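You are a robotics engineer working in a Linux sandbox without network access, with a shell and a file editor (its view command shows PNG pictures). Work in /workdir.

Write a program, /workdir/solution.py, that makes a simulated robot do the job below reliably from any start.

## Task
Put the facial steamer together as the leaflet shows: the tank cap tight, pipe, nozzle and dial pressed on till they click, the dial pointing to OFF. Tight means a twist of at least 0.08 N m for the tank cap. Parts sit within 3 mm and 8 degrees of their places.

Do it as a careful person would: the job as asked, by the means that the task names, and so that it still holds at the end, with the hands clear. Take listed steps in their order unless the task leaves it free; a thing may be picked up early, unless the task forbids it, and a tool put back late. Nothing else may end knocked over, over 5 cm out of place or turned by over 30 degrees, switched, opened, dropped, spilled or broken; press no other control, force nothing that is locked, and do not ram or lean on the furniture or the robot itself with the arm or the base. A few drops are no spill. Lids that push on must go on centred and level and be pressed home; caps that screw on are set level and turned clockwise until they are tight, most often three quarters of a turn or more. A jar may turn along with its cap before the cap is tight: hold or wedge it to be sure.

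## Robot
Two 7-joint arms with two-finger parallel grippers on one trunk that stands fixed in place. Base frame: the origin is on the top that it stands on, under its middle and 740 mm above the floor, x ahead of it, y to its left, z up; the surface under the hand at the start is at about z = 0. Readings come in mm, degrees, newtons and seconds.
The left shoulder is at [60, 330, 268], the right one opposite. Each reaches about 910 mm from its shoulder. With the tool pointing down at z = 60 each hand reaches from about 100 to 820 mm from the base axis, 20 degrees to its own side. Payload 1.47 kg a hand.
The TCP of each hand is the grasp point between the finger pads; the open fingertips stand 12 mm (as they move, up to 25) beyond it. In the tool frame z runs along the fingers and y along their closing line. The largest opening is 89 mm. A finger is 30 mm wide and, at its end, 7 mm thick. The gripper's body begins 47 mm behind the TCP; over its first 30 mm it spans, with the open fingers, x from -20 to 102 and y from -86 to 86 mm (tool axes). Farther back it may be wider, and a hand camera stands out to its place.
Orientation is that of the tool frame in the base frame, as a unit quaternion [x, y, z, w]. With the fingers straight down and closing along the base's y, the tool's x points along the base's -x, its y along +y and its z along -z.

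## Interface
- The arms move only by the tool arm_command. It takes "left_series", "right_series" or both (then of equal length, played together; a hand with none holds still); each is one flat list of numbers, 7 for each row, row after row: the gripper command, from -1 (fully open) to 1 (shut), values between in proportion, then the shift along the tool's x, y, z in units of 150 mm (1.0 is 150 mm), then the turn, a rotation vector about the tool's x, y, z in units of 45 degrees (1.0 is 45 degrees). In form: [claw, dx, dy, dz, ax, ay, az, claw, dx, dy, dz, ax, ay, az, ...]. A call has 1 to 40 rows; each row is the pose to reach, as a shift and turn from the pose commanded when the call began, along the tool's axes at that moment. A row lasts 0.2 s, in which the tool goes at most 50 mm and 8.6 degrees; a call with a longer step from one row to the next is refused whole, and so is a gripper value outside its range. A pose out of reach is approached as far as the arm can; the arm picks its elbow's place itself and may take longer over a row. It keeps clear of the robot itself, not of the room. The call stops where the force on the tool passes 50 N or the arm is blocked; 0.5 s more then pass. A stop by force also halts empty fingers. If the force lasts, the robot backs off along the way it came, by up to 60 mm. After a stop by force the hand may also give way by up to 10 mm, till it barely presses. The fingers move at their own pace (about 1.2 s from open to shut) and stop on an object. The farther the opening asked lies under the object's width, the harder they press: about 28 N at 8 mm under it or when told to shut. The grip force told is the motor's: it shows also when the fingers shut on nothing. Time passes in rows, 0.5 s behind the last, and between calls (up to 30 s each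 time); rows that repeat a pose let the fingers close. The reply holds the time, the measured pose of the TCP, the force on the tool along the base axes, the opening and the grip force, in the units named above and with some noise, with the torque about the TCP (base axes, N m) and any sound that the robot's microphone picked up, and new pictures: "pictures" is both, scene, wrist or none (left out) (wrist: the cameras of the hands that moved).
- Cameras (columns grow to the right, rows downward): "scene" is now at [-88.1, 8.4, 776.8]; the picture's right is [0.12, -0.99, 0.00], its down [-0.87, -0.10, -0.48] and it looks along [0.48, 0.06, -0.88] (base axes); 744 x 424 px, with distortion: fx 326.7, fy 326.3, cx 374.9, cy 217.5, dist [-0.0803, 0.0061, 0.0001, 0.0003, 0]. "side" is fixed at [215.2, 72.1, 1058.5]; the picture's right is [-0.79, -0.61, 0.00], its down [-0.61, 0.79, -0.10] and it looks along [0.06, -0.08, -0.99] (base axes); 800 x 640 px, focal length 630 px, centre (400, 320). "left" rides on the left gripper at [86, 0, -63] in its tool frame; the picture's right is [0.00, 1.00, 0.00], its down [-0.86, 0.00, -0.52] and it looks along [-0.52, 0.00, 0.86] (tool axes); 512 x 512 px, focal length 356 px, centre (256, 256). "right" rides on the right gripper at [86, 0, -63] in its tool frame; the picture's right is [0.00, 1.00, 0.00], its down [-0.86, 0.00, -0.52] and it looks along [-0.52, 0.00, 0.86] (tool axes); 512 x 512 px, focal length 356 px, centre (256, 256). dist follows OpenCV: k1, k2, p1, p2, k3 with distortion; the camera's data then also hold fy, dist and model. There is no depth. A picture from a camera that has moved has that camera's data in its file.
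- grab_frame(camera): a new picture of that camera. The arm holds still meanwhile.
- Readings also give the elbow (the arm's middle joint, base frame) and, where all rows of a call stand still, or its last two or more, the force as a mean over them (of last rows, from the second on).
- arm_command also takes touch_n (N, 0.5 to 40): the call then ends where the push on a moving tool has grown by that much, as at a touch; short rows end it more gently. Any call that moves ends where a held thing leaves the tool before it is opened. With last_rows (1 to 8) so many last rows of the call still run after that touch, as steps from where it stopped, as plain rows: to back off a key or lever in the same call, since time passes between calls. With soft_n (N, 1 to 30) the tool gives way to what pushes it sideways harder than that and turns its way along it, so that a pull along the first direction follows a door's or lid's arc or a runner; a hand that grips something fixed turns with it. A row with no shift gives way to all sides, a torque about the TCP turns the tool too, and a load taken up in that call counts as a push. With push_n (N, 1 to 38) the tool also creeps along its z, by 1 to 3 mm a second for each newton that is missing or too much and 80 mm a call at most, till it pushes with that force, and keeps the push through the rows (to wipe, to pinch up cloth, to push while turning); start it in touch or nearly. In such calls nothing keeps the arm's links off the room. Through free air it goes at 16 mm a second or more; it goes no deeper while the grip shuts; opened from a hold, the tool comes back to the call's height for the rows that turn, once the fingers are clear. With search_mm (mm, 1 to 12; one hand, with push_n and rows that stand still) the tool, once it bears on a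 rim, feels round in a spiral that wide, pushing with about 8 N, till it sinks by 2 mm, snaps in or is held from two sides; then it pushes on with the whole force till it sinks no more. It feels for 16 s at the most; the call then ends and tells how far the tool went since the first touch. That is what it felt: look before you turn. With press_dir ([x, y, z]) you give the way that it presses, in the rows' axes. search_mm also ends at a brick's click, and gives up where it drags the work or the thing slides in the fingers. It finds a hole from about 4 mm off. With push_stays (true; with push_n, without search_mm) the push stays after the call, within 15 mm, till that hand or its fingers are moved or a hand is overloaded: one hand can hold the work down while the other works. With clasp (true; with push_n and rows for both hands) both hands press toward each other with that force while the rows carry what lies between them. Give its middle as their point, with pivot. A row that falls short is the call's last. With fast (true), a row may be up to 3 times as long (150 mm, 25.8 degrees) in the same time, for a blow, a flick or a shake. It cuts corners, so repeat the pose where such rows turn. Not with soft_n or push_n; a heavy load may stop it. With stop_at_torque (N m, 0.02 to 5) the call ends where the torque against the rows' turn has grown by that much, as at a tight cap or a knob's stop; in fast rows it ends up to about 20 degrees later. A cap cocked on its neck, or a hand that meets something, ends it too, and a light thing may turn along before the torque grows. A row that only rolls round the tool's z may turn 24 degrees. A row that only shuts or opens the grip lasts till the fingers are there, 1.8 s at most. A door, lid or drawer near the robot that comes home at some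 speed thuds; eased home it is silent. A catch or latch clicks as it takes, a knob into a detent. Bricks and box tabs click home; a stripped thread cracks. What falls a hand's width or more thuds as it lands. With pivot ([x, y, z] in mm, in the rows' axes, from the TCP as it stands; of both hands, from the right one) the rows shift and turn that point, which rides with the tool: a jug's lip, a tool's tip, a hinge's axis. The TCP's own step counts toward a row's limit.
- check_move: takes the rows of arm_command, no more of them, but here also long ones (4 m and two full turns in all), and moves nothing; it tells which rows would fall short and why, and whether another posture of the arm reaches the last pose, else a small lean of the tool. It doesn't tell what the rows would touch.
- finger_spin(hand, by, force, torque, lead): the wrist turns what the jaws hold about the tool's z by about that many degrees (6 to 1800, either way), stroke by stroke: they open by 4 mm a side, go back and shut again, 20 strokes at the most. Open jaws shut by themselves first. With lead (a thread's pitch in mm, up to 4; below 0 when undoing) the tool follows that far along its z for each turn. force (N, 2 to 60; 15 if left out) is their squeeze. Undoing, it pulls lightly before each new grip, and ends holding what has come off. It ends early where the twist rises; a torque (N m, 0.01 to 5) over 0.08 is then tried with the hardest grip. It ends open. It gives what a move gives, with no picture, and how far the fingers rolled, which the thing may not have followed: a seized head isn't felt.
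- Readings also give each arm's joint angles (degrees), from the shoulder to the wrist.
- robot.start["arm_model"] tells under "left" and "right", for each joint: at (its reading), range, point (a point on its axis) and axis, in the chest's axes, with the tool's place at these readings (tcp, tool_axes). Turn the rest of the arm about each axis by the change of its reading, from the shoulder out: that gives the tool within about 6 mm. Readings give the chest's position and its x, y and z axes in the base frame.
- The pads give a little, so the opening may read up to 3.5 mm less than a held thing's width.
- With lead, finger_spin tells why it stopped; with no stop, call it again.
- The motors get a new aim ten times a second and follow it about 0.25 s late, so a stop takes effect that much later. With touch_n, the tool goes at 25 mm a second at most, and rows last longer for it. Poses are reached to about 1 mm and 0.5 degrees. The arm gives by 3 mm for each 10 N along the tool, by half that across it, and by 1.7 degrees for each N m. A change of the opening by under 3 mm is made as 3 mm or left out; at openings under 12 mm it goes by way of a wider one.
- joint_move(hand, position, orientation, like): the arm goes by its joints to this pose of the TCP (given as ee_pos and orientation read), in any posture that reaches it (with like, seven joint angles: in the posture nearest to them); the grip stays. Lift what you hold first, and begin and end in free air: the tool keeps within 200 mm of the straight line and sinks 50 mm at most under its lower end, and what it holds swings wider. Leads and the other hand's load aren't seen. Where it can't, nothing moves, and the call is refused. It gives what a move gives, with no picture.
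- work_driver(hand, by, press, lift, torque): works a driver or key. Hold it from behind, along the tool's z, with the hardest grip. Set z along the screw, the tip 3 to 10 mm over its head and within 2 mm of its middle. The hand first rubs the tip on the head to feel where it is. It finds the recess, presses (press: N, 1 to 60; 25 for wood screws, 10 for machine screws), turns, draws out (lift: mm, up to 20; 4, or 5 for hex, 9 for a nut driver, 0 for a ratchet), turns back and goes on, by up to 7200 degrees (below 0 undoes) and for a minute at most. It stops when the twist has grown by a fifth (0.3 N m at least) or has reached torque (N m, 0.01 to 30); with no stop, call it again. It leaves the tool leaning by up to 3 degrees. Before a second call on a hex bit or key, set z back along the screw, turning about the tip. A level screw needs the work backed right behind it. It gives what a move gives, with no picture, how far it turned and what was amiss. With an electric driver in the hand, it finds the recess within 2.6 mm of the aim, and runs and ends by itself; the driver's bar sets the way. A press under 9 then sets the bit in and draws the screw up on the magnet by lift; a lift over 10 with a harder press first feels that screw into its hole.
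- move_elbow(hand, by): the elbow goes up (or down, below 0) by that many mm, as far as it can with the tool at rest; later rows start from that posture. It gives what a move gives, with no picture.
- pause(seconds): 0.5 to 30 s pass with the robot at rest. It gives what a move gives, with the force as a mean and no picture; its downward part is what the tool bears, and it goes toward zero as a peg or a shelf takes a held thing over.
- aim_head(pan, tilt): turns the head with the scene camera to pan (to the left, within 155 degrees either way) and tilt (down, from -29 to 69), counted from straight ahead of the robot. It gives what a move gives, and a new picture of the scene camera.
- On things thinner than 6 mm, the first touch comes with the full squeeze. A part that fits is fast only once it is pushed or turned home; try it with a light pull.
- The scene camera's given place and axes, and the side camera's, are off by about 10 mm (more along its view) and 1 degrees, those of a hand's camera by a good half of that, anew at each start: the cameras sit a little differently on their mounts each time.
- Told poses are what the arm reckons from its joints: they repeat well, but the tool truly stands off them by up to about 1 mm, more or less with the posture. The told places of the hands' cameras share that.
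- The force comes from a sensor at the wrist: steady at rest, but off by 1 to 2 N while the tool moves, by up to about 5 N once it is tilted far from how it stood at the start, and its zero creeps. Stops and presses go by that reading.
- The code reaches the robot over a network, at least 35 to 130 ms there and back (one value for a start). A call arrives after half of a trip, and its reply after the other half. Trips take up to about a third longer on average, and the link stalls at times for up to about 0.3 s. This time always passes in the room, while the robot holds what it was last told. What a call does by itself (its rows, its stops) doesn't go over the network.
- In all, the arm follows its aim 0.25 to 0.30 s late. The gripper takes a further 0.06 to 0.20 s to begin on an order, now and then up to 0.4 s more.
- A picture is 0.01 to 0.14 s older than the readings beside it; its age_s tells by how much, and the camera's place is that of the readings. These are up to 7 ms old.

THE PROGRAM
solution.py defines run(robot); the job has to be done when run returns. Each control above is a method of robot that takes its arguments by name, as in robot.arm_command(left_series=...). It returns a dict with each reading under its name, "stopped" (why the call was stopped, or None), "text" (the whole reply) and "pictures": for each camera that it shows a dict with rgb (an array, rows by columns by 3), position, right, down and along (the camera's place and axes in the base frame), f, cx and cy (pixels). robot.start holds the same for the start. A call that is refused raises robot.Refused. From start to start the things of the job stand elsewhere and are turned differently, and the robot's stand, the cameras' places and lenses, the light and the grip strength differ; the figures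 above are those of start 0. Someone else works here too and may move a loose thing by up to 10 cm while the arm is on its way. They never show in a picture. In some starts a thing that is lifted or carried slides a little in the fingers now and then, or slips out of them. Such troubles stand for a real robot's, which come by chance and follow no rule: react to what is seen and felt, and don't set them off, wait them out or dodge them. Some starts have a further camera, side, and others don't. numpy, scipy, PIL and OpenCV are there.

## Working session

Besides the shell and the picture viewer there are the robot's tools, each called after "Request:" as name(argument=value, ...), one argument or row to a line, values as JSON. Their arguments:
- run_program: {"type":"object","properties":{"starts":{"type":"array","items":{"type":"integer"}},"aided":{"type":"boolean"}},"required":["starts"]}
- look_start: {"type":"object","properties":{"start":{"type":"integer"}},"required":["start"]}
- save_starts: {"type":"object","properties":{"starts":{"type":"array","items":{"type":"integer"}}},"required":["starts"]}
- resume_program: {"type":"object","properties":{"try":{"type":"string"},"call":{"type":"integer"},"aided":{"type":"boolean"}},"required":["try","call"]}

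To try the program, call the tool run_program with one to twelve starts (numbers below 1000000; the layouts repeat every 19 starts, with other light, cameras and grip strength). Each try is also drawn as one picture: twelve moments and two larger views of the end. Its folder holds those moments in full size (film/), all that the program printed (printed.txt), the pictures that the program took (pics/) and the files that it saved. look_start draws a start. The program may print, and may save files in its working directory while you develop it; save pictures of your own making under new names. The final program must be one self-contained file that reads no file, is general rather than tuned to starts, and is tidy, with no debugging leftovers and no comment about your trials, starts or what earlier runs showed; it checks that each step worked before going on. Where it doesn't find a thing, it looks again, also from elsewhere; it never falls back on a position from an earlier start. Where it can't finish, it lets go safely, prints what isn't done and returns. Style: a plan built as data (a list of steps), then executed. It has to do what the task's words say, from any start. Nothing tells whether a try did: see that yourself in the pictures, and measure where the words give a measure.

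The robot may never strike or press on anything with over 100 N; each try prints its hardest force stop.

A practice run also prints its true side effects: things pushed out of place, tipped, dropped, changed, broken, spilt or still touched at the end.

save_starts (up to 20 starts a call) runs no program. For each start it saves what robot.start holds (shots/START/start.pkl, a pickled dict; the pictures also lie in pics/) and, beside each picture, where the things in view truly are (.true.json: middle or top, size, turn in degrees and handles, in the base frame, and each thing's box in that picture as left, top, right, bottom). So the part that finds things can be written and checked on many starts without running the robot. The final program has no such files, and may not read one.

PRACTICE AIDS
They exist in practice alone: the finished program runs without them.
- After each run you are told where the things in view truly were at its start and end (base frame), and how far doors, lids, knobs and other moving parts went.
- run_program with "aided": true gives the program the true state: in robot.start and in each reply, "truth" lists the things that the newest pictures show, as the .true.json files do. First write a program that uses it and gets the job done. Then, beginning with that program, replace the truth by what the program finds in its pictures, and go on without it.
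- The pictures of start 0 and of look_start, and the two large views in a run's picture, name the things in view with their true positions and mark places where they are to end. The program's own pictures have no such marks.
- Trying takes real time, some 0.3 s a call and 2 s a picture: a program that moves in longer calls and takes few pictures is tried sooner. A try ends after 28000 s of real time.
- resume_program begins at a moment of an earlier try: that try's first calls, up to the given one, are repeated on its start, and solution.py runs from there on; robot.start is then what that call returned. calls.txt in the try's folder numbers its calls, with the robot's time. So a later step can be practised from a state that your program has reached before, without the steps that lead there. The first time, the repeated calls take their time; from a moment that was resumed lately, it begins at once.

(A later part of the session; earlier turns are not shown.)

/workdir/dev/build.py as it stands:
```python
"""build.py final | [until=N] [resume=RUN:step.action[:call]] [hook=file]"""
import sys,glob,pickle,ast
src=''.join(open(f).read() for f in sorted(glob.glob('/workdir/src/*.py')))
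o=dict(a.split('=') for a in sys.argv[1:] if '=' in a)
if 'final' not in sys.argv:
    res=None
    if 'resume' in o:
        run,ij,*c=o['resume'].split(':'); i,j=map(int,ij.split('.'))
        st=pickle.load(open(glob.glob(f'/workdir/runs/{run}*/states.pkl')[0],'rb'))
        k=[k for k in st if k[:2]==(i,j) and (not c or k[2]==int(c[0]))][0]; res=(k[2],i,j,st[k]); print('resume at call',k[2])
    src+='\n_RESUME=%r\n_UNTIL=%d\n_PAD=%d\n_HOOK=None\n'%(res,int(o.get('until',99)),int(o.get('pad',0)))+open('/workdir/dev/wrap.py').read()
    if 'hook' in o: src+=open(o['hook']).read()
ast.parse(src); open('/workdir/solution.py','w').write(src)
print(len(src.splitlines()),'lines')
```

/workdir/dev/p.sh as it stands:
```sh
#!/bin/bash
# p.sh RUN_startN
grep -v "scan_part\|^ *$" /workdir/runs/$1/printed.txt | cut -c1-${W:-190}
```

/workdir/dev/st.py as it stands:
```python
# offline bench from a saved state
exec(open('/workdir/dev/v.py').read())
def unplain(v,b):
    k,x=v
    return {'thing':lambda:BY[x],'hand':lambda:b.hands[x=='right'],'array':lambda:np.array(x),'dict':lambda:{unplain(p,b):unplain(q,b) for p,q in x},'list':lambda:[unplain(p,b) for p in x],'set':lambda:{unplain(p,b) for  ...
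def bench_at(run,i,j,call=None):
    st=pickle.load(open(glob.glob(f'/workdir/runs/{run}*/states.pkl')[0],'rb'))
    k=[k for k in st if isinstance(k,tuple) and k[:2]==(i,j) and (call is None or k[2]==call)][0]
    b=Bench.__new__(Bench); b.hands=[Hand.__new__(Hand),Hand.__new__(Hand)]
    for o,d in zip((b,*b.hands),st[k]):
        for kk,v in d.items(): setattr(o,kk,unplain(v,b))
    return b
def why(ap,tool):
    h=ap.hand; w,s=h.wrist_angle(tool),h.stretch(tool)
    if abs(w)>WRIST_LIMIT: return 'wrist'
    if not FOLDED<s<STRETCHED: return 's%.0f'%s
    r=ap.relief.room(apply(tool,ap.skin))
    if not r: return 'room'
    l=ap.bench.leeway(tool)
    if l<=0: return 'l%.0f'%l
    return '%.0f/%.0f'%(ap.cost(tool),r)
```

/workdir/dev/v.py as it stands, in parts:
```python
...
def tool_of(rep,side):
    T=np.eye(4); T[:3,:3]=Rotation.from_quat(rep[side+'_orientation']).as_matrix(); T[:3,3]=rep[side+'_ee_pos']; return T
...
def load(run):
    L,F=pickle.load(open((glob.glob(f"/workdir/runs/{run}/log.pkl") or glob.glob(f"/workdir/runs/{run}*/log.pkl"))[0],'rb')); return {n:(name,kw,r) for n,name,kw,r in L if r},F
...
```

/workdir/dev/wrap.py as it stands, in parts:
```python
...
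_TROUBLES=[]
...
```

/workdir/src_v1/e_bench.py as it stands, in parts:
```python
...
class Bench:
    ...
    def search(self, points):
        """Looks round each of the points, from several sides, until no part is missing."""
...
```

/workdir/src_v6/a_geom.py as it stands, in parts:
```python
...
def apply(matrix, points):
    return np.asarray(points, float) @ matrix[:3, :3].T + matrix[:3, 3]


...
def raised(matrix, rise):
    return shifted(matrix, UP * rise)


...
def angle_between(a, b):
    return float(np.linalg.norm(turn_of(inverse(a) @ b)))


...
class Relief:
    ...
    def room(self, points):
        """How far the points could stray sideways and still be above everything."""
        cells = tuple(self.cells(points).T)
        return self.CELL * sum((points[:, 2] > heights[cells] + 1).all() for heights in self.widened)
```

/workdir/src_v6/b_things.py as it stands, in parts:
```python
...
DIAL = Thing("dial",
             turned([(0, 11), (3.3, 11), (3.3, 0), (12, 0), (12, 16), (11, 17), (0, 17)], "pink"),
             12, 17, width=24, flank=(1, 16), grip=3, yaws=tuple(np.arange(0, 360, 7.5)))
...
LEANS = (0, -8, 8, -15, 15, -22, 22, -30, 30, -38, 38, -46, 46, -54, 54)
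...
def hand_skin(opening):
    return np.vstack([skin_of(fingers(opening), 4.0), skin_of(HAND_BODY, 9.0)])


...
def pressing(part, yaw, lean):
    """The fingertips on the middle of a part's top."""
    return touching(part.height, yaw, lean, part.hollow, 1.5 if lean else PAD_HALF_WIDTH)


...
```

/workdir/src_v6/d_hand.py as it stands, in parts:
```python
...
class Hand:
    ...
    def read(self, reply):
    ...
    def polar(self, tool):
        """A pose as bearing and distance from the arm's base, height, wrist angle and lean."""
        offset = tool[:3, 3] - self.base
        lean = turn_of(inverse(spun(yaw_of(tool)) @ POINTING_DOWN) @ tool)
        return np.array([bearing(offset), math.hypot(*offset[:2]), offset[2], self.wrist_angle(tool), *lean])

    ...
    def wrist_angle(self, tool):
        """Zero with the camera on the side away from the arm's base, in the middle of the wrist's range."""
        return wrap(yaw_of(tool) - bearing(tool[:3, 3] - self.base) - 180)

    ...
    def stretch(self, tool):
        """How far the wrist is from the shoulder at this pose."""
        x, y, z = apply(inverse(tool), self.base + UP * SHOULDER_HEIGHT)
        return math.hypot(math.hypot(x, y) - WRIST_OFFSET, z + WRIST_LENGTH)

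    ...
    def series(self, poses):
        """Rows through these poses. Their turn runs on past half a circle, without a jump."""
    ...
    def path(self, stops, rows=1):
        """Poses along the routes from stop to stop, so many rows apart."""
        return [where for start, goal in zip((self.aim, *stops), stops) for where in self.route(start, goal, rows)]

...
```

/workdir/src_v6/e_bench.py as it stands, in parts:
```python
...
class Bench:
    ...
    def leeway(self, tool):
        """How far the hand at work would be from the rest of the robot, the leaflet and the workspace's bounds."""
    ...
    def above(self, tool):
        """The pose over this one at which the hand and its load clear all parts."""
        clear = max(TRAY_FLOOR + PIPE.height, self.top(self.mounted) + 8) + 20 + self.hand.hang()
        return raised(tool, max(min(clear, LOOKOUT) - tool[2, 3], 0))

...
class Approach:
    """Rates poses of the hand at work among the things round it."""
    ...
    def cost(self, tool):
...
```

```bash
cd /workdir && W=200 dev/p.sh 041_start62 | awk '/== step 10.0/,0' | grep -v "^   check\|LOOK" | sed -n '8,200p' | sed 's/set_on>//; s/stopped in row.*/STOP/' 
```

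```text
385 t662 l take>pick>come_over>lower>move [293.9 249.3 259.7] yaw-75 j7 97 F[ 0.3 -0.3 -0.3] T[0.03, 0.04, -0.02] w36.8  
386 t671 l take>pick>come_over>lower>feel [293.6 248.7  66.5] yaw-75 j7 66 F[ 0.6 -0.3  0.3] T[0.04, 0.08, -0.04] w36.8  
      fit dial track_round>track>fit_part 0.88/1.00 e52 at[295.4 246.8   4. ] moved[0.  0.9 0. ] err[ 0.4 -0.2  0. ] 0.1
      mark dial yaw -149.1 true -150.0
388 t673 l take>pick>lower>move [294.6 248.8  67.1] yaw-74 j7 68 F[ 0.1 -0.3  0.4] T[0.06, 0.02, -0.02] w36.8  
389 t675 l take>pick>lower>feel [294.5 249.5  36. ] yaw-74 j7 59 F[ 0.3 -0.5  0. ] T[0.06, 0.05, -0.02] w36.8  
390 t676 l take>pick>set_opening [294.5 249.5  36. ] yaw-74 j7 59 F[ 0.2 -0.3  0.2] T[0.04, 0.03, -0.02] w23.5  
391 t678 l take>pick>feel [294.1 249.3  50.8] yaw-74 j7 65 F[ 0.1 -0.3  0.1] T[0.03, 0.02, -0.02] w23.5  
393 t680 l bring>fly>rise>move [293.8 249.7 260.7] yaw-74 j7 90 F[ 0.2 -0.1  0. ] T[0.01, 0.02, -0.02] w23.5  
394 t681 l bring>fly>rise>move>raise_elbow [293.9 249.8 260.7] yaw-74 j7 98 F[0.4 0.  0.2] T[0.01, 0.05, -0.04] w23.5  
395 t686 l bring>fly>move [267.1 151.5 261. ] yaw-232 j7 -9 F[ 0.6 -0.2 -0.1] T[0.02, 0.09, 0.01] w23.5  
396 t690 l bring>fly>move [206.3  71.5 259.8] yaw-13 j7 -110 F[ 0.5 -0.1  0.1] T[0.01, 0.09, -0.01] w23.5  
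      fit dial checked_view>see_held>fit 0.77/0.84 e42 at[210.5  70.6 226.5] moved[ 1.3 -0.1 -1.4] err[ 0.5 -0.4 -0.5] 0.5
      mark None true -89.0
      held dial before err[-0.8 -0.3  0.9] 0.5 after err[-0.8 -0.3  0.9] 0.5 
      fit body bring>see_body 0.85/0.89 e198 at[247.1  71.8  -0.7] moved[ 1.3 -0.2 -0.7] err[ 1.1 -1.2 -0.7] 0.4
398 t692 l bring>lower>move [207.1  71.4 259.9] yaw-13 j7 -110 F[ 0.3 -0.1  0.1] T[0.01, 0.06, -0.01] w23.5  
399 t699 l bring>lower>feel [207.8  71.7  99.7] yaw-13 j7 -94 F[ 0.  -0.3  0.3] T[0.04, 0.03, 0.0] w23.5  
      fit dial checked_view>see_held>fit 0.70/0.88 e41 at[210.7  70.9  67.4] moved[ 0.1  0.  -0.7] err[-0.3 -0.1  0.4] 0.4
      mark None true -89.0
      held dial before err[-0.4 -0.1  1. ] 0.4 after err[-0.4 -0.1  1. ] 0.4 
      fit body bring>see_body 0.76/0.46 e97 at[246.8  71.5  -0.3] moved[-0.3 -0.3 -0.3] err[ 0.8 -1.5 -0.3] 0.9
401 t701 l bring>move [207.4  71.4  94.9] yaw-13 j7 -93 F[ 0.5 -0.5 -0.1] T[0.05, 0.07, 0.0] w23.5  
402 t704 l insert>feel [207.2  71.2  87.4] yaw-13 j7 -91 F[0.  0.  0.3] T[0.0, 0.04, -0.01] w23.5  ["STOP
403 t706 l insert>push [207.2  71.1  87.4] yaw-13 j7 -91 F[-0.6  2.9  6.2] T[0.13, 0.07, 0.0] w23.5 {'push_n': 6} 
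404 t706 l insert>move [206.4  71.   91.4] yaw-13 j7 -93 F[ 0.5 -0.3  0.3] T[0.04, 0.09, 0.0] w23.5  
405 t708 l insert>feel [206.9  71.3  87. ] yaw-13 j7 -92 F[ 0.5 -0.3 -0.4] T[0.03, 0.04, 0.0] w23.5  ["STOP
406 t710 l insert>push [206.9  71.2  87. ] yaw-13 j7 -92 F[-0.5  3.   6. ] T[0.1, 0.1, -0.02] w23.5 {'push_n': 6} 
407 t711 l insert>move [207.1  70.2  89.8] yaw-13 j7 -92 F[ 0.4 -0.1  0. ] T[0.01, 0.05, -0.01] w23.5  
408 t712 l insert>feel [206.7  70.4  87.8] yaw-13 j7 -91 F[ 0.4 -0.3 -0.2] T[0.04, 0.06, 0.0] w23.5  ["STOP
409 t714 l insert>push [206.8  70.   87.9] yaw-13 j7 -91 F[-0.7  2.6  6.3] T[0.12, 0.03, 0.0] w23.5 {'push_n': 6} 
410 t715 l insert>move [207.8  71.5  91.8] yaw-13 j7 -93 F[ 0.1 -0.4  0.2] T[0.03, 0.02, 0.01] w23.5  
411 t717 l insert>feel [207.8  71.4  87.2] yaw-13 j7 -92 F[ 0.  -0.3  0.5] T[0.07, 0.06, 0.01] w23.5  ["STOP
412 t719 l insert>push [207.8  71.3  87.2] yaw-13 j7 -92 F[-3.5  2.4  6.5] T[0.14, 0.13, 0.01] w23.5 {'push_n': 6} 
413 t720 l insert>move [206.6  70.8  91. ] yaw-13 j7 -92 F[ 0.2 -0.6 -0.2] T[0.07, 0.02, 0.02] w23.5  
414 t722 l insert>feel [206.4  71.3  86.8] yaw-13 j7 -91 F[ 0.1 -0.1  0.7] T[0.05, 0.05, 0.0] w23.5  ["STOP
415 t724 l insert>push [206.4  71.2  86.8] yaw-13 j7 -91 F[-0.7  2.7  6.2] T[0.16, 0.01, 0.02] w23.5 {'push_n': 6} 
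416 t725 l insert>move [208.5  69.7  90.9] yaw-13 j7 -92 F[ 0.1 -0.4  0.5] T[0.04, 0.04, 0.0] w23.5  
417 t726 l insert>feel [208.5  70.   88.2] yaw-13 j7 -92 F[ 0.6 -0.1 -0.4] T[0.0, 0.07, -0.02] w23.5  ["STOP
418 t728 l insert>push [208.6  69.6  88.2] yaw-13 j7 -92 F[-0.4  2.   6.4] T[0.18, 0.03, 0.0] w23.5 {'push_n': 6} 
419 t729 l insert>move [206.8  72.5  91.5] yaw-13 j7 -92 F[ 0.7 -0.1  0. ] T[0.0, 0.1, -0.01] w23.5  
420 t732 l insert>feel [206.6  72.   79.6] yaw-13 j7 -89 F[ 0.6 -0.2  1.4] T[0.02, 0.11, -0.01] w23.5  ["STOP
421 t734 l insert>push [206.6  71.7  79.3] yaw-13 j7 -89 F[-1.1  0.7  5.6] T[0.06, 0.01, 0.02] w23.5 {'push_n': 6} 
422 t736 l insert>push [206.5  71.8  79.1] yaw-13 j7 -88 F[-0.1  0.6  8.1] T[-0.07, -0.02, -0.04] w23.5 {'push_n': 8.0} 
423 t738 l leave>let_go>set_opening [206.4  71.7  79.5] yaw-13 j7 -88 F[ 0.5 -0.3  0.1] T[0.03, 0.11, 0.0] w32.8  
424 t739 l leave>move [206.7  72.5 111.7] yaw-13 j7 -96 F[ 0.5 -0.3  0.1] T[0.04, 0.08, 0.0] w32.8  
== step 10.1 check_aim dial (call 424, cpu 90)
      truth [210.0, 72.0, 55.0] -89.0 0 [46.0, 63.0]
426 t741 l check_aim>see_aim>overlook>fly>rise>move [206.9  73.4 260.3] yaw-13 j7 -110 F[ 0.6 -0.1  0.1] T[0.01, 0.08, -0.01] w69.5  
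427 t743 l check_aim>see_aim>overlook>fly>move [201.5  73.7 260.6] yaw-20 j7 -129 F[ 0.5 -0.6  0.3] T[0.07, 0.08, -0.02] w69.5  
428 t744 l check_aim>see_aim>overlook>fly>move>raise_elbow [201.6  73.8 260.6] yaw-20 j7 -137 F[ 0.6 -0.4  0. ] T[0.04, 0.08, -0.01] w69.5  
429 t748 l check_aim>see_aim>overlook>lower>feel [201.9  73.2 174.1] yaw-20 j7 -137 F[ 0.3 -0.2  0. ] T[0.02, 0.05, -0.02] w69.5  
      fit body check_aim>see_aim>see_body 0.85/0.86 e210 at[246.8  71.7  -0.6] moved[ 0.   0.2 -0.6] err[ 0.8 -1.3 -0.6] 0.4
      fit dial check_aim>see_aim 0.93/1.00 e31 at[210.4  70.7  45.4] moved[ 0.5 -0.1 -1.1] err[ 0.4 -1.3 -0.6] 0.4
      mark dial yaw -89.6 true -89.0
== step 10.2 press_home dial (call 430, cpu 91)
      truth [210.0, 72.0, 55.0] -89.0 0 [46.0, 63.0]
      fit body press_home>see_body 0.86/0.86 e214 at[246.8  71.8  -0.6] moved[-0.   0.  -0.6] err[ 0.8 -1.2 -0.6] 0.5
433 t752 l press_home>fly>rise>move [201.6  74.  260.7] yaw-20 j7 -138 F[ 0.6 -0.4  0. ] T[0.04, 0.09, -0.02] w0.0  
434 t754 l press_home>fly>move [209.4  71.1 260.2] yaw-29 j7 -132 F[ 0.4 -0.1  0.4] T[0.01, 0.08, -0.02] w0.0  
435 t755 l press_home>fly>move>raise_elbow [209.4  71.1 260.2] yaw-29 j7 -132 F[ 0.4 -0.5  0.2] T[0.06, 0.07, 0.01] w0.0  
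436 t756 l press_home>set_opening [209.4  71.1 260.2] yaw-29 j7 -132 F[ 0.4 -0.4  0.1] T[0.04, 0.06, -0.01] w0.0  
437 t763 l press_home>lower>feel [209.4  70.8 101.7] yaw-29 j7 -115 F[ 0.6  0.  -0.1] T[-0.01, 0.08, -0.03] w0.0  
438 t765 l press_home>feel [209.1  70.9  92.5] yaw-29 j7 -112 F[ 0.1 -0.8  1.4] T[0.05, 0.09, 0.0] w0.0  ["STOP
439 t767 l press_home>push [209.1  69.8  92.2] yaw-29 j7 -112 F[0.1 1.3 5.8] T[0.04, 0.08, -0.03] w0.0 {'push_n': 6} 
440 t768 l press_home>push [209.1  69.8  92.3] yaw-29 j7 -112 F[0.5 0.5 1.6] T[-0.01, 0.08, -0.04] w0.0 {'push_n': 13} ['stops so far: 1', "STOP
441 t769 l press_home>push [209.2  69.6  92.4] yaw-29 j7 -112 F[-0.3  1.6  3.9] T[0.08, 0.11, -0.01] w0.0 {'push_n': 20} ['stops so far: 2', "STOP
442 t770 l press_home>push [209.1  69.9  92.4] yaw-29 j7 -112 F[ 0.7 -0.2  1.4] T[0.08, 0.14, -0.01] w0.0 {'push_n': 26} ['stops so far: 3', "STOP
443 t771 l press_home>push [209.2  69.6  92.3] yaw-29 j7 -112 F[0.  1.2 4.4] T[0.0, 0.06, -0.03] w0.0 {'push_n': 32} ['stops so far: 4', "STOP
444 t772 l press_home>push [209.2  69.8  92.4] yaw-29 j7 -112 F[ 0.4 -0.3  1. ] T[0.07, 0.06, 0.0] w0.0 {'push_n': 38} ['stops so far: 5', "STOP
!! TROUBLE the dial does not go home
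Trying to click the dial on: the dial does not go home.
445 t773 l back_off>rise>move [216.   50.9 260.7] yaw-29 j7 -130 F[-0.2  0.1  0.3] T[-0.01, 0.0, -0.02] w0.0  ['stops so far: 5']
446 t774 l back_off>rise>move [208.8  70.  259.6] yaw-29 j7 -131 F[ 0.5 -0.3  0.1] T[0.04, 0.08, -0.01] w0.0  ['stops so far: 5']
447 pause {'seconds': 3}
== step 10.0 set_on dial (call 447, cpu 92)
      truth [209.0, 72.0, 55.0] -89.0 0 [46.0, 63.0]
   PICK dial left polar [ -60.4  297.3   78.8 -133.2   -0.   -22.    -0. ] stretch 171 leeway 42 tilt 0->0 purchase 9 room 13.0 cpu 92
450 t780 l take>pick>come_over>fly>move [207.1  70.9 260.1] yaw-13 j7 -120 F[ 0.3 -0.2  0.4] T[0.03, 0.06, -0.01] w36.8  ['stops so far: 5']
451 t781 l take>pick>come_over>fly>move>raise_elbow [207.   71.  260.1] yaw-14 j7 -120 F[ 0.7 -0.4  0.5] T[0.05, 0.12, 0.0] w36.8  ['stops so far: 5']
      fit dial track_round>track>fit_part 0.92/1.00 e32 at[209.3  70.8  45.9] moved[-0.6 -0.  -0.9] err[ 0.3 -1.2 -0.1] 0.5
      mark dial yaw -88.8 true -89.0
453 t783 l take>pick>come_over>lower>move [206.8  71.9 260.3] yaw-13 j7 -120 F[ 0.  -0.3  0.4] T[0.04, 0.02, 0.0] w36.8  ['stops so far: 5']
454 t790 l take>pick>come_over>lower>feel [206.8  72.1 108.6] yaw-13 j7 -108 F[ 0.1 -0.6  0.3] T[0.07, 0.03, 0.02] w36.8  ['stops so far: 5']
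      fit dial track_round>track>fit_part 0.94/1.00 e53 at[208.7  71.3  46.6] moved[-0.5  0.5  0.7] err[-0.3 -0.7  0.6] 0.2
      mark dial yaw -89.4 true -89.0
456 t792 l take>pick>lower>move [205.9  71.7 108.9] yaw-14 j7 -108 F[ 0.2 -0.2  0.7] T[0.03, 0.07, -0.01] w36.8  ['stops so far: 5']
457 t794 l take>pick>lower>feel [205.8  72.1  79.1] yaw-14 j7 -102 F[ 0.4 -0.2  0.3] T[0.02, 0.08, 0.0] w36.8  ['stops so far: 5']
458 t796 l take>pick>set_opening [205.8  72.   79.1] yaw-14 j7 -102 F[ 0.4 -0.2  0.2] T[0.01, 0.04, 0.0] w23.5  ['stops so far: 5']
459 t797 l straighten [205.8  72.   79. ] yaw-13 j7 -101 F[0.4 0.  0.4] T[-0.02, 0.07, -0.02] w23.5  ['stops so far: 5']
460 t798 l insert>feel [205.9  71.7  79. ] yaw-13 j7 -101 F[ 0.9 -0.1  0.7] T[0.0, 0.16, -0.02] w23.5  ['stops so far: 5', "STOP
461 t800 l insert>push [206.1  71.4  78.9] yaw-13 j7 -101 F[0.  2.1 6.5] T[0.11, 0.11, 0.0] w23.5 {'push_n': 6} ['stops so far: 5']
462 t802 l insert>push [206.2  71.6  78.9] yaw-13 j7 -101 F[0.1 0.1 7.7] T[0.05, 0.1, -0.01] w23.5 {'push_n': 8.0} ['stops so far: 5']
463 t804 l leave>let_go>set_opening [206.2  71.7  78.9] yaw-13 j7 -101 F[ 0.5 -0.1  0.5] T[0.02, 0.15, -0.01] w32.8  ['stops so far: 5']
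464 t804 l leave>move [207.   72.  111.6] yaw-13 j7 -108 F[ 0.4 -0.1  0.1] T[0.0, 0.07, -0.02] w32.8  ['stops so far: 5']
== step 10.1 check_aim dial (call 464, cpu 93)
      truth [210.0, 72.0, 55.0] -88.0 0 [46.0, 63.0]
466 t806 l check_aim>see_aim>overlook>fly>rise>move [206.3  71.8 260.7] yaw-13 j7 -119 F[ 0.4 -0.1  0.1] T[0.0, 0.06, -0.01] w69.5  ['stops so far: 5']
467 t808 l check_aim>see_aim>overlook>fly>move [201.2  73.6 261. ] yaw-20 j7 -136 F[ 0.4 -0.2  0.4] T[0.02, 0.06, -0.01] w69.5  ['stops so far: 5']
468 t809 l check_aim>see_aim>overlook>lower>move [201.2  73.7 260.9] yaw-20 j7 -136 F[ 0.5 -0.5  0.5] T[0.05, 0.08, -0.01] w69.5  ['stops so far: 5']
469 t813 l check_aim>see_aim>overlook>lower>feel [201.4  74.1 172.9] yaw-20 j7 -136 F[0.9 0.  0. ] T[-0.02, 0.14, -0.01] w69.5  ['stops so far: 5']
      fit body check_aim>see_aim>see_body 0.87/0.86 e213 at[246.6  71.8  -0.3] moved[-0.2  0.  -0.3] err[ 0.6 -1.2 -0.3] 0.4
      fit dial check_aim>see_aim 0.93/1.00 e32 at[209.8  70.8  45.7] moved[ 0.2 -0.1 -0.4] err[-0.2 -1.2 -0.3] -0.6
      mark dial yaw -88.7 true -88.0
== step 10.2 press_home dial (call 470, cpu 94)
      truth [210.0, 72.0, 55.0] -88.0 0 [46.0, 63.0]
      fit body press_home>see_body 0.86/0.86 e211 at[246.7  71.8  -0.3] moved[ 0.1  0.  -0.3] err[ 0.7 -1.2 -0.3] 0.5
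473 t817 l press_home>fly>rise>move [200.2  73.8 260.6] yaw-20 j7 -136 F[0.6 0.5 0.3] T[-0.09, 0.09, -0.02] w0.0  ['stops so far: 5']
474 t819 l press_home>fly>move [208.7  70.7 259.7] yaw-29 j7 -130 F[ 0.5 -0.4  0.3] T[0.05, 0.08, 0.0] w0.0  ['stops so far: 5']
475 t820 l press_home>set_opening [208.7  70.7 259.8] yaw-28 j7 -130 F[ 0.4 -0.2  0.3] T[0.04, 0.07, 0.0] w0.0  ['stops so far: 5']
476 t827 l press_home>lower>feel [209.2  71.7 101.1] yaw-28 j7 -113 F[ 0.4  0.  -0.3] T[-0.02, 0.05, -0.02] w0.0  ['stops so far: 5']
477 t830 l press_home>feel [209.6  71.2  92.5] yaw-28 j7 -111 F[ 0.4 -0.1  0.7] T[0.01, 0.08, -0.02] w0.0  ['stops so far: 5', "STOP
478 t832 l press_home>push [209.6  70.5  92.2] yaw-29 j7 -110 F[-0.1  1.6  6.8] T[0.1, 0.08, -0.02] w0.0 {'push_n': 6} ['stops so far: 5']
479 t834 l press_home>push [209.2  70.6  92.2] yaw-29 j7 -110 F[ 1.8  1.6 13. ] T[0.08, 0.09, -0.03] w0.0 {'push_n': 13} ['stops so far: 5']
480 t836 l press_home>push [209.1  71.   91.1] yaw-29 j7 -106 F[-0.5  1.9 20.5] T[0.15, 0.17, -0.02] w0.0 {'push_n': 20} ['heard: snap', 'stops so far: 5']
481 t836 l press_home>move [209.4  71.5 112.2] yaw-29 j7 -112 F[ 0.6 -0.4 -0.1] T[0.03, 0.08, -0.01] w0.0  ['stops so far: 5']
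== step 11.0 check_aim dial (call 481, cpu 94)
      truth [209.0, 72.0, 54.0] -88.0 0 [45.0, 62.0]
483 t838 l check_aim>see_aim>overlook>fly>rise>move [209.6  72.4 259.6] yaw-29 j7 -128 F[ 0.3 -0.1  0.1] T[0.0, 0.06, -0.02] w69.5  ['stops so far: 5']
484 t840 l check_aim>see_aim>overlook>fly>move [201.2  73.9 260.3] yaw-20 j7 -134 F[ 0.7 -0.1  0. ] T[0.0, 0.12, -0.01] w69.5  ['stops so far: 5']
485 t844 l check_aim>see_aim>overlook>lower>feel [200.9  74.  171.4] yaw-20 j7 -134 F[0.7 0.3 0.5] T[-0.06, 0.11, -0.01] w69.5  ['stops so far: 5']
      fit body check_aim>see_aim>see_body 0.86/0.85 e214 at[246.6  71.9  -0.5] moved[-0.1  0.1 -0.5] err[ 0.6 -1.1 -0.5] 0.4
      fit dial check_aim>see_aim 0.95/1.00 e34 at[209.8  70.9  43.9] moved[ 0.2 -0.  -0.6] err[ 0.8 -1.1 -1.1] -0.6
      mark dial yaw -88.5 true -88.0
== step 12.0 park_both body (call 486, cpu 95)
      truth [246.0, 73.0, 32.0] -89.0 0 [0.0, 63.0]
487 t847 l park_both>park>move [201.   74.6 295.2] yaw-20 j7 -134 F[0.5 0.1 0.4] T[-0.03, 0.07, -0.01] w69.5  ['stops so far: 5']
488 t852 l park_both>park>move [370.9 325.7 294.5] yaw-224 j7 -36 F[ 0.5 -0.6  0.2] T[0.07, 0.07, -0.02] w39.5  ['stops so far: 5']
489 t854 l park_both>park>move [346.8 472.  293.4] yaw-154 j7 9 F[ 0.7 -0.1  0.4] T[0.0, 0.1, -0.02] w39.5  ['stops so far: 5']
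The steamer is put together.
END calls 489 cpu 95
TROUBLES
 (348, 'the nozzle is 6 degrees off')
 (444, 'the dial does not go home')
```

```bash
cd /workdir && grep -n "50 N\|passed" runs/041_start64/printed.txt | cut -c1-250 | head; grep -n "force stop\|58" runs/041_start64/calls.txt | head -5
```

```text
641:407 t771 l press_home>push [224.3  67.5  91.4] yaw-37 j7 -115 F[0.  0.2 2.1] T[0.07, 0.01, 0.03] w0.0 {'push_n': 32} ['heard: snap', 'stops so far: 3, the hardest at 58 N', 'stopped in row 3 (left hand): the force on the tool passed its limit at 
21:21 58.3 s arm_command
58:58 137.3 s arm_command
158:158 309.6 s move_elbow
258:258 493.0 s arm_command
311:311 580.6 s arm_command
```

```bash
cd /workdir && cat > dev/t34.py <<'E'
exec(open('/workdir/dev/v.py').read())
L,F=load(sys.argv[1])
for n in range(int(sys.argv[2]),int(sys.argv[3])+1):
    name,kw,r=L[n]; s=next((k[:-7] for k in kw if k.endswith('_series')),None)
    print(n,name,r['stopped'], s and r[s+'_joint angles'], s and r[s+'_elbow'], s and r[s+'_force'])
E
python dev/t34.py 041_start62 437 444; python dev/t34.py 041_start62 477 480; W=230 dev/p.sh 041_start64 | awk '/== step 10.2/,/== step 11/' | cut -c1-260; python dev/t34.py 041_start64 402 408
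```

```text
437 arm_command None [46.8, -36.3, 22.4, 180.0, -27.4, 11.7, -114.8] [-46.9, 414.0, 533.2] [0.6, 0.0, -0.1]
438 arm_command stopped in row 9 (left hand): the force on the tool changed by as much as was asked; the commanded pose now lies on the row's line, as far along as the tool got [42.3, -34.0, 26.5, 180.1, -29.4, 7.9, -112.4] [-48.1, 397.0, 537.0] [0.1, -0.8, 1.4]
439 arm_command None [41.8, -33.8, 27.0, 180.0, -29.6, 7.6, -112.2] [-48.0, 395.0, 538.1] [0.2, 1.4, 6.1]
440 arm_command stopped in row 2 (left hand): the arm was blocked (arm near the robot's body); the commanded pose is now the measured one [42.1, -33.7, 26.7, 179.9, -29.6, 7.9, -112.2] [-48.0, 395.0, 538.1] [0.5, 0.5, 1.6]
441 arm_command stopped in row 2 (left hand): the arm was blocked (arm near the robot's body); the commanded pose is now the measured one [42.1, -33.6, 26.6, 179.9, -29.8, 8.0, -112.1] [-47.1, 394.9, 537.9] [0.7, -0.1, 1.7]
442 arm_command stopped in row 2 (left hand): the arm was blocked (arm near the robot's body); the commanded pose is now the measured one [42.2, -33.7, 26.5, 179.9, -29.8, 8.0, -112.1] [-47.0, 396.0, 537.9] [0.7, -0.2, 1.4]
443 arm_command stopped in row 2 (left hand): the arm was blocked (arm near the robot's body); the commanded pose is now the measured one [42.1, -33.6, 26.5, 179.8, -30.0, 8.0, -112.0] [-46.8, 395.0, 537.8] [0.5, 0.5, 1.4]
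444 arm_command stopped in row 2 (left hand): the arm was blocked (arm near the robot's body); the commanded pose is now the measured one [42.1, -33.7, 26.5, 179.9, -30.1, 7.9, -111.9] [-46.8, 395.0, 537.8] [0.4, -0.3, 1.0]
477 arm_command stopped in row 9 (left hand): the force on the tool changed by as much as was asked; the commanded pose now lies on the row's line, as far along as the tool got [42.4, -33.9, 26.1, 179.8, -31.6, 8.7, -110.6] [-47.0, 397.0, 537.9] [0.4, -0.1, 0.7]
478 arm_command None [42.0, -33.7, 26.5, 179.7, -31.9, 8.4, -110.3] [-47.0, 394.9, 537.7] [-0.8, 3.1, 10.0]
479 arm_command None [41.7, -33.9, 27.0, 180.0, -32.1, 7.9, -109.8] [-49.1, 395.1, 537.1] [1.9, 1.5, 13.1]
480 arm_command None [41.8, -33.2, 24.7, 179.7, -37.9, 7.6, -106.2] [-44.9, 394.2, 538.9] [-2.0, 4.5, 24.0]
== step 10.2 press_home dial (call 395, cpu 87)
      truth [225.0, 68.0, 55.0] -111.0 0 [46.0, 63.0]
396 LOOK l press_home>look [218.3  72.8 173.4]
      fit body press_home>see_body 0.91/0.86 e220 at[259.1  53.7  -0. ] moved[ 0. -0. -0.] err[ 0.1 -0.3 -0. ] 0.1
398 t751 l press_home>fly>rise>move [218.2  72.9 260.3] yaw-38 j7 -155 F[-0.5 -0.2 -0.5] T[0.0, -0.08, 0.0] w0.0  
399 t752 l press_home>fly>move [224.2  68.1 259.5] yaw-37 j7 -144 F[-0.4  0.1 -0.8] T[-0.02, -0.08, 0.02] w0.0  
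400 t754 l press_home>set_opening [224.2  68.  259.6] yaw-37 j7 -144 F[-0.4 -0.  -0.7] T[0.01, -0.07, 0.03] w0.0  
401 t761 l press_home>lower>feel [224.4  67.6 101.8] yaw-37 j7 -128 F[-0.3 -0.3 -0.2] T[0.07, -0.03, 0.05] w0.0  
402 t763 l press_home>feel [224.8  67.6  92.5] yaw-37 j7 -126 F[-0.3 -0.2  0.4] T[0.03, -0.07, 0.03] w0.0  ["stopped in row 9 (left hand): the force on the tool changed by as much as was asked; the commanded pose now lies on the r
403 t766 l press_home>push [225.3  66.7  91.9] yaw-37 j7 -126 F[-2.   3.9  8.7] T[0.24, 0.06, 0.02] w0.0 {'push_n': 6} 
404 t768 l press_home>push [224.   67.6  92.3] yaw-37 j7 -126 F[ 1.5  1.4 12.2] T[0.05, -0.11, 0.04] w0.0 {'push_n': 13} 
405 t768 l press_home>push [223.9  67.6  92.5] yaw-37 j7 -125 F[-0.2  0.   1.3] T[0.07, -0.03, 0.03] w0.0 {'push_n': 20} ['stops so far: 1', "stopped in row 1 (left hand): the arm was blocked (arm near the robot's body); the comma
406 t769 l press_home>push [224.2  67.2  92.5] yaw-37 j7 -125 F[-2.9  6.6 12.4] T[0.1, -0.03, 0.02] w0.0 {'push_n': 26} ['stops so far: 2', "stopped in row 2 (left hand): the arm was blocked (arm near the robot's body); the comman
407 t771 l press_home>push [224.3  67.5  91.4] yaw-37 j7 -115 F[0.  0.2 2.1] T[0.07, 0.01, 0.03] w0.0 {'push_n': 32} ['heard: snap', 'stops so far: 3, the hardest at 58 N', 'stopped in row 3 (left hand): the force on the tool pass
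408 t772 l press_home>move [228.3  57.3 112.5] yaw-37 j7 -118 F[ 0.   0.  -0.5] T[0.01, -0.01, 0.0] w0.0  ['stops so far: 3, the hardest at 58 N']
409 t774 l press_home>move [224.3  67.5 110.2] yaw-37 j7 -121 F[ 0.1 -0.4  0.1] T[0.08, 0.02, 0.02] w0.0  ['stops so far: 3, the hardest at 58 N']
== step 11.0 check_aim dial (call 409, cpu 88)
402 arm_command stopped in row 9 (left hand): the force on the tool changed by as much as was asked; the commanded pose now lies on the row's line, as far along as the tool got [35.7, -30.3, 24.3, 180.6, -30.6, -1.1, -126.2] [-39.0, 374.9, 544.8] [-0.3, -0.2, 0.4]
403 arm_command None [34.8, -30.0, 25.2, 180.4, -31.1, -1.4, -125.8] [-38.8, 371.8, 546.1] [-2.7, 6.6, 13.9]
404 arm_command None [34.9, -30.5, 25.0, 180.9, -31.1, -2.0, -125.5] [-41.1, 373.0, 544.9] [1.7, -0.6, 8.2]
405 arm_command stopped in row 1 (left hand): the arm was blocked (arm near the robot's body); the commanded pose is now the measured one [35.1, -30.6, 24.9, 180.9, -31.2, -1.9, -125.4] [-40.9, 374.0, 544.0] [-0.2, 0.0, 1.3]
406 arm_command stopped in row 2 (left hand): the arm was blocked (arm near the robot's body); the commanded pose is now the measured one [34.8, -30.5, 25.0, 180.8, -31.5, -1.9, -125.3] [-41.0, 373.0, 545.1] [-1.5, 3.3, 5.7]
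407 arm_command stopped in row 3 (left hand): the force on the tool passed its limit at 58 N (the readings are from after the stop); the commanded pose is now the measured one [33.7, -29.3, 21.3, 179.2, -46.7, -1.6, -114.7] [-34.1, 370.0, 547.0] [0.0, 0.2, 2.1]
408 arm_command None [46.7, -31.6, 9.6, 177.1, -43.4, 6.6, -118.5] [-20.9, 403.9, 544.8] [0.0, 0.0, -0.5]
```

```bash
cd /workdir && grep -l "stops so far" runs/03[4-9]*/printed.txt runs/04*/printed.txt | while read f; do echo $f; grep "stops so far" $f | grep "stopped in row" | grep -v "changed by as much" | sed 's/.*\(press_home\|set_on\|screw\|tighten\|back_off\)/\1/' | cut -c1-40,100-260 | head -4; done
```

```text
runs/041_start62/printed.txt
press_home>push [209.1  69.8  92.3] yaw-_n': 13} ['stops so far: 1', "stopped in row 2 (left hand): the arm was blocked (arm near the robot's body); the commanded pose is now the measured one"]
press_home>push [209.2  69.6  92.4] yaw-sh_n': 20} ['stops so far: 2', "stopped in row 2 (left hand): the arm was blocked (arm near the robot's body); the commanded pose is now the measured one"]
press_home>push [209.1  69.9  92.4] yaw-sh_n': 26} ['stops so far: 3', "stopped in row 2 (left hand): the arm was blocked (arm near the robot's body); the commanded pose is now the measured one"]
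press_home>push [209.2  69.6  92.3] yaw-': 32} ['stops so far: 4', "stopped in row 2 (left hand): the arm was blocked (arm near the robot's body); the commanded pose is now the measured one"]
runs/041_start64/printed.txt
press_home>push [223.9  67.6  92.5] yaw-sh_n': 20} ['stops so far: 1', "stopped in row 1 (left hand): the arm was blocked (arm near the robot's body); the commanded pose is now the measured one"]
press_home>push [224.2  67.2  92.5] yaw-h_n': 26} ['stops so far: 2', "stopped in row 2 (left hand): the arm was blocked (arm near the robot's body); the commanded pose is now the measured one"]
press_home>push [224.3  67.5  91.4] yaw-': 32} ['heard: snap', 'stops so far: 3, the hardest at 58 N', 'stopped in row 3 (left hand): the force on the tool passed its limit at 58 N (the readings are fr
```

```bash
cd /workdir && cat > dev/t35.py <<'E'
exec(open('/workdir/dev/v.py').read())
import os,re
for d in sorted(glob.glob('/workdir/runs/03[4569]_*')+glob.glob('/workdir/runs/04[1-9]_*')):
    if not os.path.exists(d+'/log.pkl'): continue
    txt=open(d+'/printed.txt').read()
    k=txt.rfind('== step 10.2')
    if k<0: continue
    m=re.search(r'\n(\d+) t\d+ (\w) press_home>push',txt[k:])
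    if not m: continue
    L,F=load(os.path.basename(d)); n=int(m[1]); side={'l':'left','r':'right'}[m[2]]; r=L[n][2]
    h=Hand.__new__(Hand); h.side=side; h.outward=1 if side=='left' else -1; h.base=np.array([60.,330*h.outward,0]); T=tool_of(r,side)
    print(os.path.basename(d),side[0],T[:3,3],'polar',h.polar(T)[[0,1,3,5]],'stretch %.0f'%h.stretch(T),r[side+'_joint angles'],'blocked' if 'near the robot' in txt else '')
E
python dev/t35.py
```

```text
034_start1 r [ 230.5 -189.9   91.3] polar [ 39.4 220.7 108.9 -21.9] stretch 144 [-90.3, 49.0, 142.8, 174.7, -56.1, 65.3, -51.6] 
034_start11 r [ 169.6 -200.3   92. ] polar [ 49.8 169.8  91.7 -30.2] stretch 146 [100.2, -44.3, -21.0, 176.0, -40.9, 72.3, -32.4] 
034_start17 l [229.   62.   91.8] polar [ -57.8  316.8 -148.4  -29.9] stretch 151 [35.4, -27.9, 25.9, 175.3, -43.7, 7.1, -102.6] 
034_start18 r [ 176.4 -201.5   91.9] polar [ 47.8 173.4  94.9 -30.2] stretch 143 [-67.3, 50.6, 143.2, 175.2, -50.8, 80.7, -27.2] 
034_start3 l [209.4  82.9  91.7] polar [ -58.8  288.8 -138.   -30.2] stretch 141 [86.9, -32.1, -22.1, 173.8, -70.1, 36.3, -71.9] 
034_start4 l [224.3  85.3  91.7] polar [ -56.1  294.7 -142.7  -29.8] stretch 139 [44.5, -32.5, 19.7, 177.8, -41.5, 15.2, -97.0] 
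035_start10 r [ 216.5 -227.2   92. ] polar [ 33.3 187.2  99.5 -29.9] stretch 142 [85.9, -45.4, -25.3, 176.1, -47.4, 71.1, -37.0] 
035_start11 r [ 189.9 -203.7   91.8] polar [ 44.2 181.2  96.6 -29.6] stretch 144 [95.1, -45.1, -23.3, 176.1, -44.6, 71.0, -35.9] 
035_start12 r [ 162.7 -172.9   91.5] polar [ 56.8 187.7  94.7 -21.7] stretch 141 [66.1, -49.0, 17.9, 179.6, -9.2, 54.4, -68.4] 
035_start13 r [ 162.8 -194.5   91.5] polar [ 52.8 170.1  93.6 -21.9] stretch 129 [79.9, -53.2, -2.8, 181.0, -25.4, 63.2, -54.1] 
035_start26 l [224.6  67.9  91.6] polar [ -57.9  309.5 -159.3  -29.7] stretch 131 [37.4, -29.1, 18.7, 179.1, -42.2, 0.7, -118.9] 
039_start39 r [ 141.6 -159.7   90.6] polar [ 64.4 188.8 100.3 -30.4] stretch 143 [92.8, -41.8, 2.8, 177.9, -31.3, 59.3, -50.2] 
039_start40 l [262.2  24.1  90.6] polar [ -56.5  366.7 -154.3  -29.4] stretch 193 [15.3, -16.2, 38.0, 164.7, -57.6, 1.8, -99.0] 
039_start42 l [224.   83.9  91.9] polar [ -56.3  295.7 -142.3  -29.8] stretch 140 [43.2, -32.7, 21.8, 177.9, -39.6, 14.4, -97.6] 
039_start50 r [ 210.4 -167.    91.4] polar [ 47.3 221.8 119.3 -22.1] stretch 128 [64.5, -47.0, -0.9, 180.8, -31.7, 45.8, -80.5] 
039_start56 r [ 169.9 -194.2   91.6] polar [ 51.  174.7  86.3 -29.9] stretch 160 [71.2, -38.9, 11.4, 175.3, -20.3, 61.4, -45.6] 
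041_start57 l [266.6   4.5  91.6] polar [ -57.6  385.5 -124.8  -21.9] stretch 269 [55.6, -6.2, 7.3, 152.5, -40.5, 28.4, -84.3] 
041_start58 r [ 146.4 -161.2   91.2] polar [ 62.9 189.6 101.8 -22.1] stretch 132 [79.7, -50.6, 8.2, 181.0, -19.0, 54.8, -68.2] 
041_start59 l [262.1  24.5  91.8] polar [ -56.5  366.3 -155.2  -29.7] stretch 191 [28.0, -13.8, 23.8, 163.0, -70.5, 4.9, -89.9] 
041_start60 l [227.6  79.3  91.6] polar [ -56.2  301.6 -142.3  -30.1] stretch 145 [42.5, -30.4, 21.0, 176.2, -44.6, 14.4, -93.9] 
041_start61 l [224.2  83.6  91.8] polar [ -56.3  296.1 -142.7  -29.6] stretch 140 [49.4, -30.9, 12.3, 176.6, -50.3, 17.0, -91.3] 
041_start62 l [209.6  70.5  92.2] polar [ -60.   299.5 -148.6  -30.3] stretch 134 [42.0, -33.7, 26.5, 179.7, -31.9, 8.4, -110.3] blocked
041_start63 l [288.1  26.5  90.6] polar [ -53.1  379.7 -158.5  -29.9] stretch 200 [11.3, -11.3, 35.0, 160.1, -75.1, 1.3, -89.4] 
041_start64 l [225.3  66.7  91.9] polar [ -57.9  310.9 -159.2  -30.4] stretch 130 [34.8, -30.0, 25.2, 180.4, -31.1, -1.4, -125.8] blocked
```

```bash
cd /workdir && cat > dev/h_depth.py <<'E'

def _HOOK(p):
    bench=Bench(p); part=DIAL; hand=bench.hand
    tools = [(yaw,lean,bench.body @ raised(bench.mounted[part], 2) @ pressing(part, yaw, lean)) for yaw in range(0, 360, 15) for lean in LEANS]
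    ap=Approach(bench, hand_skin(part.hollow), hand.wrist_angle(hand.tool))
    R=sorted([(angle_between(t, hand.tool) / 40+ap.cost(t),y,l,t) for y,l,t in tools],key=lambda x:x[0])[:14]
    out=[]
    for c,y,l,t in R:
        res=''
        for d in (0,10,20,30,45):
            stops=bench.above(hand.tool),bench.above(t),raised(t,-d)
            txt=p.r.check_move(**hand.series(hand.path(stops,4)))['text']
            res+=' '+('ok' if 'fall short' not in txt else txt[txt.find('(row'):][:70])
            if 'fall short' in txt: break
        out.append('%.1f y%d l%d wrist %.0f s%.0f room %.0f lee %.0f %s'%(c,y,l,hand.wrist_angle(t),hand.stretch(t),ap.relief.room(apply(t,ap.skin)),bench.leeway(t),res))
    _TROUBLES[:]=out
E
python dev/build.py resume=041_start62:10.2:430 hook=dev/h_depth.py pad=1
```

```text
resume at call 430
2276 lines
```

Request:
resume_program(
  try="041_start62",
  call=430,
  aided=true,
)

```text
start 62: the program ran to its end; ended at 753 s after 70 calls; force stops 0; side effects: none; picture: runs/042_start62/film.png
truly, at the start (base frame, mm): steamer body middle [246.0, 73.0, 32.0], turned -89.0 degrees; charcoal filter middle [295.0, 307.0, 19.0], turned -90.0 degrees; water tank middle [285.0, 372.0, 53.0], turned -90.0 degrees; aroma basket middle [220.0, -197.0, 18.0], turned -76.0 degrees; aroma wick middle [289.0, -185.0, 23.0], turned -76.0 degrees; tank cap middle [225.0, 242.0, 13.0], turned -90.0 degrees; steam pipe middle [322.0, -336.0, 54.0], turned -76.0 degrees; swivel nozzle middle [294.0, -259.0, 41.0], turned -56.0 degrees; dial knob middle [295.0, 247.0, 13.0], turned -150.0 degrees; steamer leaflet middle [532.0, -8.0, 133.0], turned -84.0 degrees; right steamer tray middle [270.0, -272.0, 7.0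], turned -76.0 degrees; aloe stock carton middle [640.0, 665.0, 55.0], turned -88.0 degrees; left steamer tray middle [255.0, 327.0, 7.0], turned -90.0 degrees
truly, at the end (base frame, mm): steamer body middle [246.0, 73.0, 32.0], turned -89.0 degrees; charcoal filter middle [268.0, 115.0, 60.0], turned -74.0 degrees; water tank middle [267.0, 115.0, 94.0], turned -60.0 degrees; aroma basket middle [270.0, 29.0, 141.0], turned -76.0 degrees; aroma wick middle [270.0, 30.0, 149.0], turned -63.0 degrees; tank cap middle [267.0, 115.0, 139.0], turned -15.0 degrees; steam pipe middle [269.0, 29.0, 95.0], turned -16.0 degrees; swivel nozzle middle [260.0, 29.0, 169.0], turned -89.0 degrees; dial knob middle [210.0, 72.0, 55.0], turned -89.0 degrees; left steamer tray middle [255.0, 327.0, 7.0], turned -90.0 degrees; right steamer tray middle [270.0, -272.0, 7.0], turned -76.0 degrees; steamer leaflet middle [532.0, -8.0, 133.0], turned -84.0 degrees; olive stock carton middle [640.0, -380.0, 55.0], turned -92.0 degrees
                                                                                                                                                                                                                                                                                                                                                                                                                                                                                                                                                                                                                                                                                                                                                                                                                                                                                                                                                                                                                                                                                                                                                                                                                                                                                                                                                                                                                   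                                                                                                                                                                                                                                                                                
TROUBLES
 11.8 y60 l-30 wrist -149 s133 room 12 lee 58  ok ok ok ok ok
 12.4 y75 l-30 wrist -134 s159 room 12 lee 30  ok ok ok ok ok
 12.6 y75 l-22 wrist -134 s176 room 8 lee 43  ok ok ok ok ok
 12.9 y90 l-22 wrist -119 s199 room 10 lee 18  ok ok ok ok ok
 14.3 y75 l-38 wrist -133 s148 room 12 lee 28  ok ok ok ok ok
 15.7 y60 l-38 wrist -148 s113 room 12 lee 51  ok ok ok ok ok
 16.1 y75 l-46 wrist -132 s142 room 12 lee 28  ok ok ok ok ok
 18.8 y75 l-54 wrist -132 s143 room 12 lee 18  ok ok ok ok ok
 20.0 y60 l-22 wrist -149 s159 room 4 lee 66  ok ok ok ok ok
 23.7 y45 l-30 wrist -164 s116 room 4 lee 59  ok ok ok ok ok
 24.7 y255 l46 wrist 48 s142 room 12 lee 28  ok ok ok ok ok
 27.0 y135 l-54 wrist -71 s352 room 6 lee 4  ok ok ok ok ok
 27.2 y255 l54 wrist 48 s143 room 12 lee 18  ok ok ok ok ok
 29.7 y285 l30 wrist 77 s225 room 6 lee 8  ok ok ok ok ok
```

```bash
cd /workdir && cat > dev/t36.py <<'E'
exec(open('/workdir/dev/st.py').read())
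import os
for d in sorted(glob.glob('/workdir/runs/039_*')+glob.glob('/workdir/runs/035_*')+glob.glob('/workdir/runs/041_*')):
    try: b=bench_at(os.path.basename(d),10,2)
    except Exception as e: continue
    h=b.hand; part=DIAL
    tools = [(yaw,lean,b.body @ raised(b.mounted[part], 2) @ pressing(part, yaw, lean)) for yaw in range(0, 360, 15) for lean in LEANS]
    ap=Approach(b, hand_skin(part.hollow), h.wrist_angle(h.tool))
    R=[(angle_between(t, h.tool) / 40+ap.cost(t),y,l,t) for y,l,t in tools]
    s=''
    for k in (0,1):
        c,y,l,t=min(R,key=lambda x:x[0]+k*max(160-h.stretch(x[3]),0)/8)
        s+=' | %.1f l%d w%.0f s%.0f r%.0f lee%.0f'%(c,l,h.wrist_angle(t),h.stretch(t),ap.relief.room(apply(t,ap.skin)),b.leeway(t))
    print(os.path.basename(d),h.side[0],s)
E
python dev/t36.py
```

```text
035_start10 r  | 12.0 l-30 w99 s143 r12 lee61 | 13.7 l-38 w98 s158 r12 lee59
035_start11 r  | 11.8 l-30 w97 s145 r12 lee57 | 11.8 l-30 w97 s145 r12 lee57
035_start12 r  | 12.5 l-22 w95 s142 r8 lee44 | 13.8 l-30 w79 s183 r12 lee16
035_start13 r  | 11.1 l-22 w94 s130 r10 lee46 | 12.6 l-30 w77 s171 r12 lee30
035_start26 l  | 11.9 l-30 w-159 s130 r12 lee71 | 12.5 l-22 w-159 s159 r8 lee78
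039_start39 r  | 13.5 l-30 w100 s142 r12 lee17 | 13.5 l-30 w100 s142 r12 lee17
039_start40 l  | 11.9 l-30 w-155 s191 r12 lee69 | 11.9 l-30 w-155 s191 r12 lee69
039_start42 l  | 11.9 l-30 w-142 s140 r12 lee65 | 12.7 l-22 w-143 s162 r8 lee71
039_start50 r  | 11.4 l-22 w119 s128 r10 lee79 | 11.8 l-30 w89 s190 r12 lee46
039_start56 r  | 12.1 l-30 w87 s160 r12 lee38 | 12.1 l-30 w87 s160 r12 lee38
041_start57 l  | 11.0 l-22 w-125 s269 r10 lee46 | 11.0 l-22 w-125 s269 r10 lee46
041_start58 r  | 13.0 l-22 w102 s132 r8 lee33 | 13.5 l-30 w101 s142 r12 lee17
041_start59 l  | 11.9 l-30 w-155 s190 r12 lee70 | 11.9 l-30 w-155 s190 r12 lee70
041_start60 l  | 11.7 l-30 w-142 s145 r12 lee61 | 12.4 l-22 w-143 s167 r8 lee68
041_start61 l  | 11.9 l-30 w-142 s139 r12 lee65 | 12.6 l-22 w-143 s161 r8 lee72
041_start62 l  | 11.8 l-30 w-149 s133 r12 lee58 | 12.4 l-30 w-134 s159 r12 lee30
041_start63 l  | 11.7 l-30 w-158 s200 r12 lee90 | 11.7 l-30 w-158 s200 r12 lee90
041_start64 l  | 11.8 l-30 w-159 s130 r12 lee71 | 12.4 l-22 w-159 s160 r8 lee78
```

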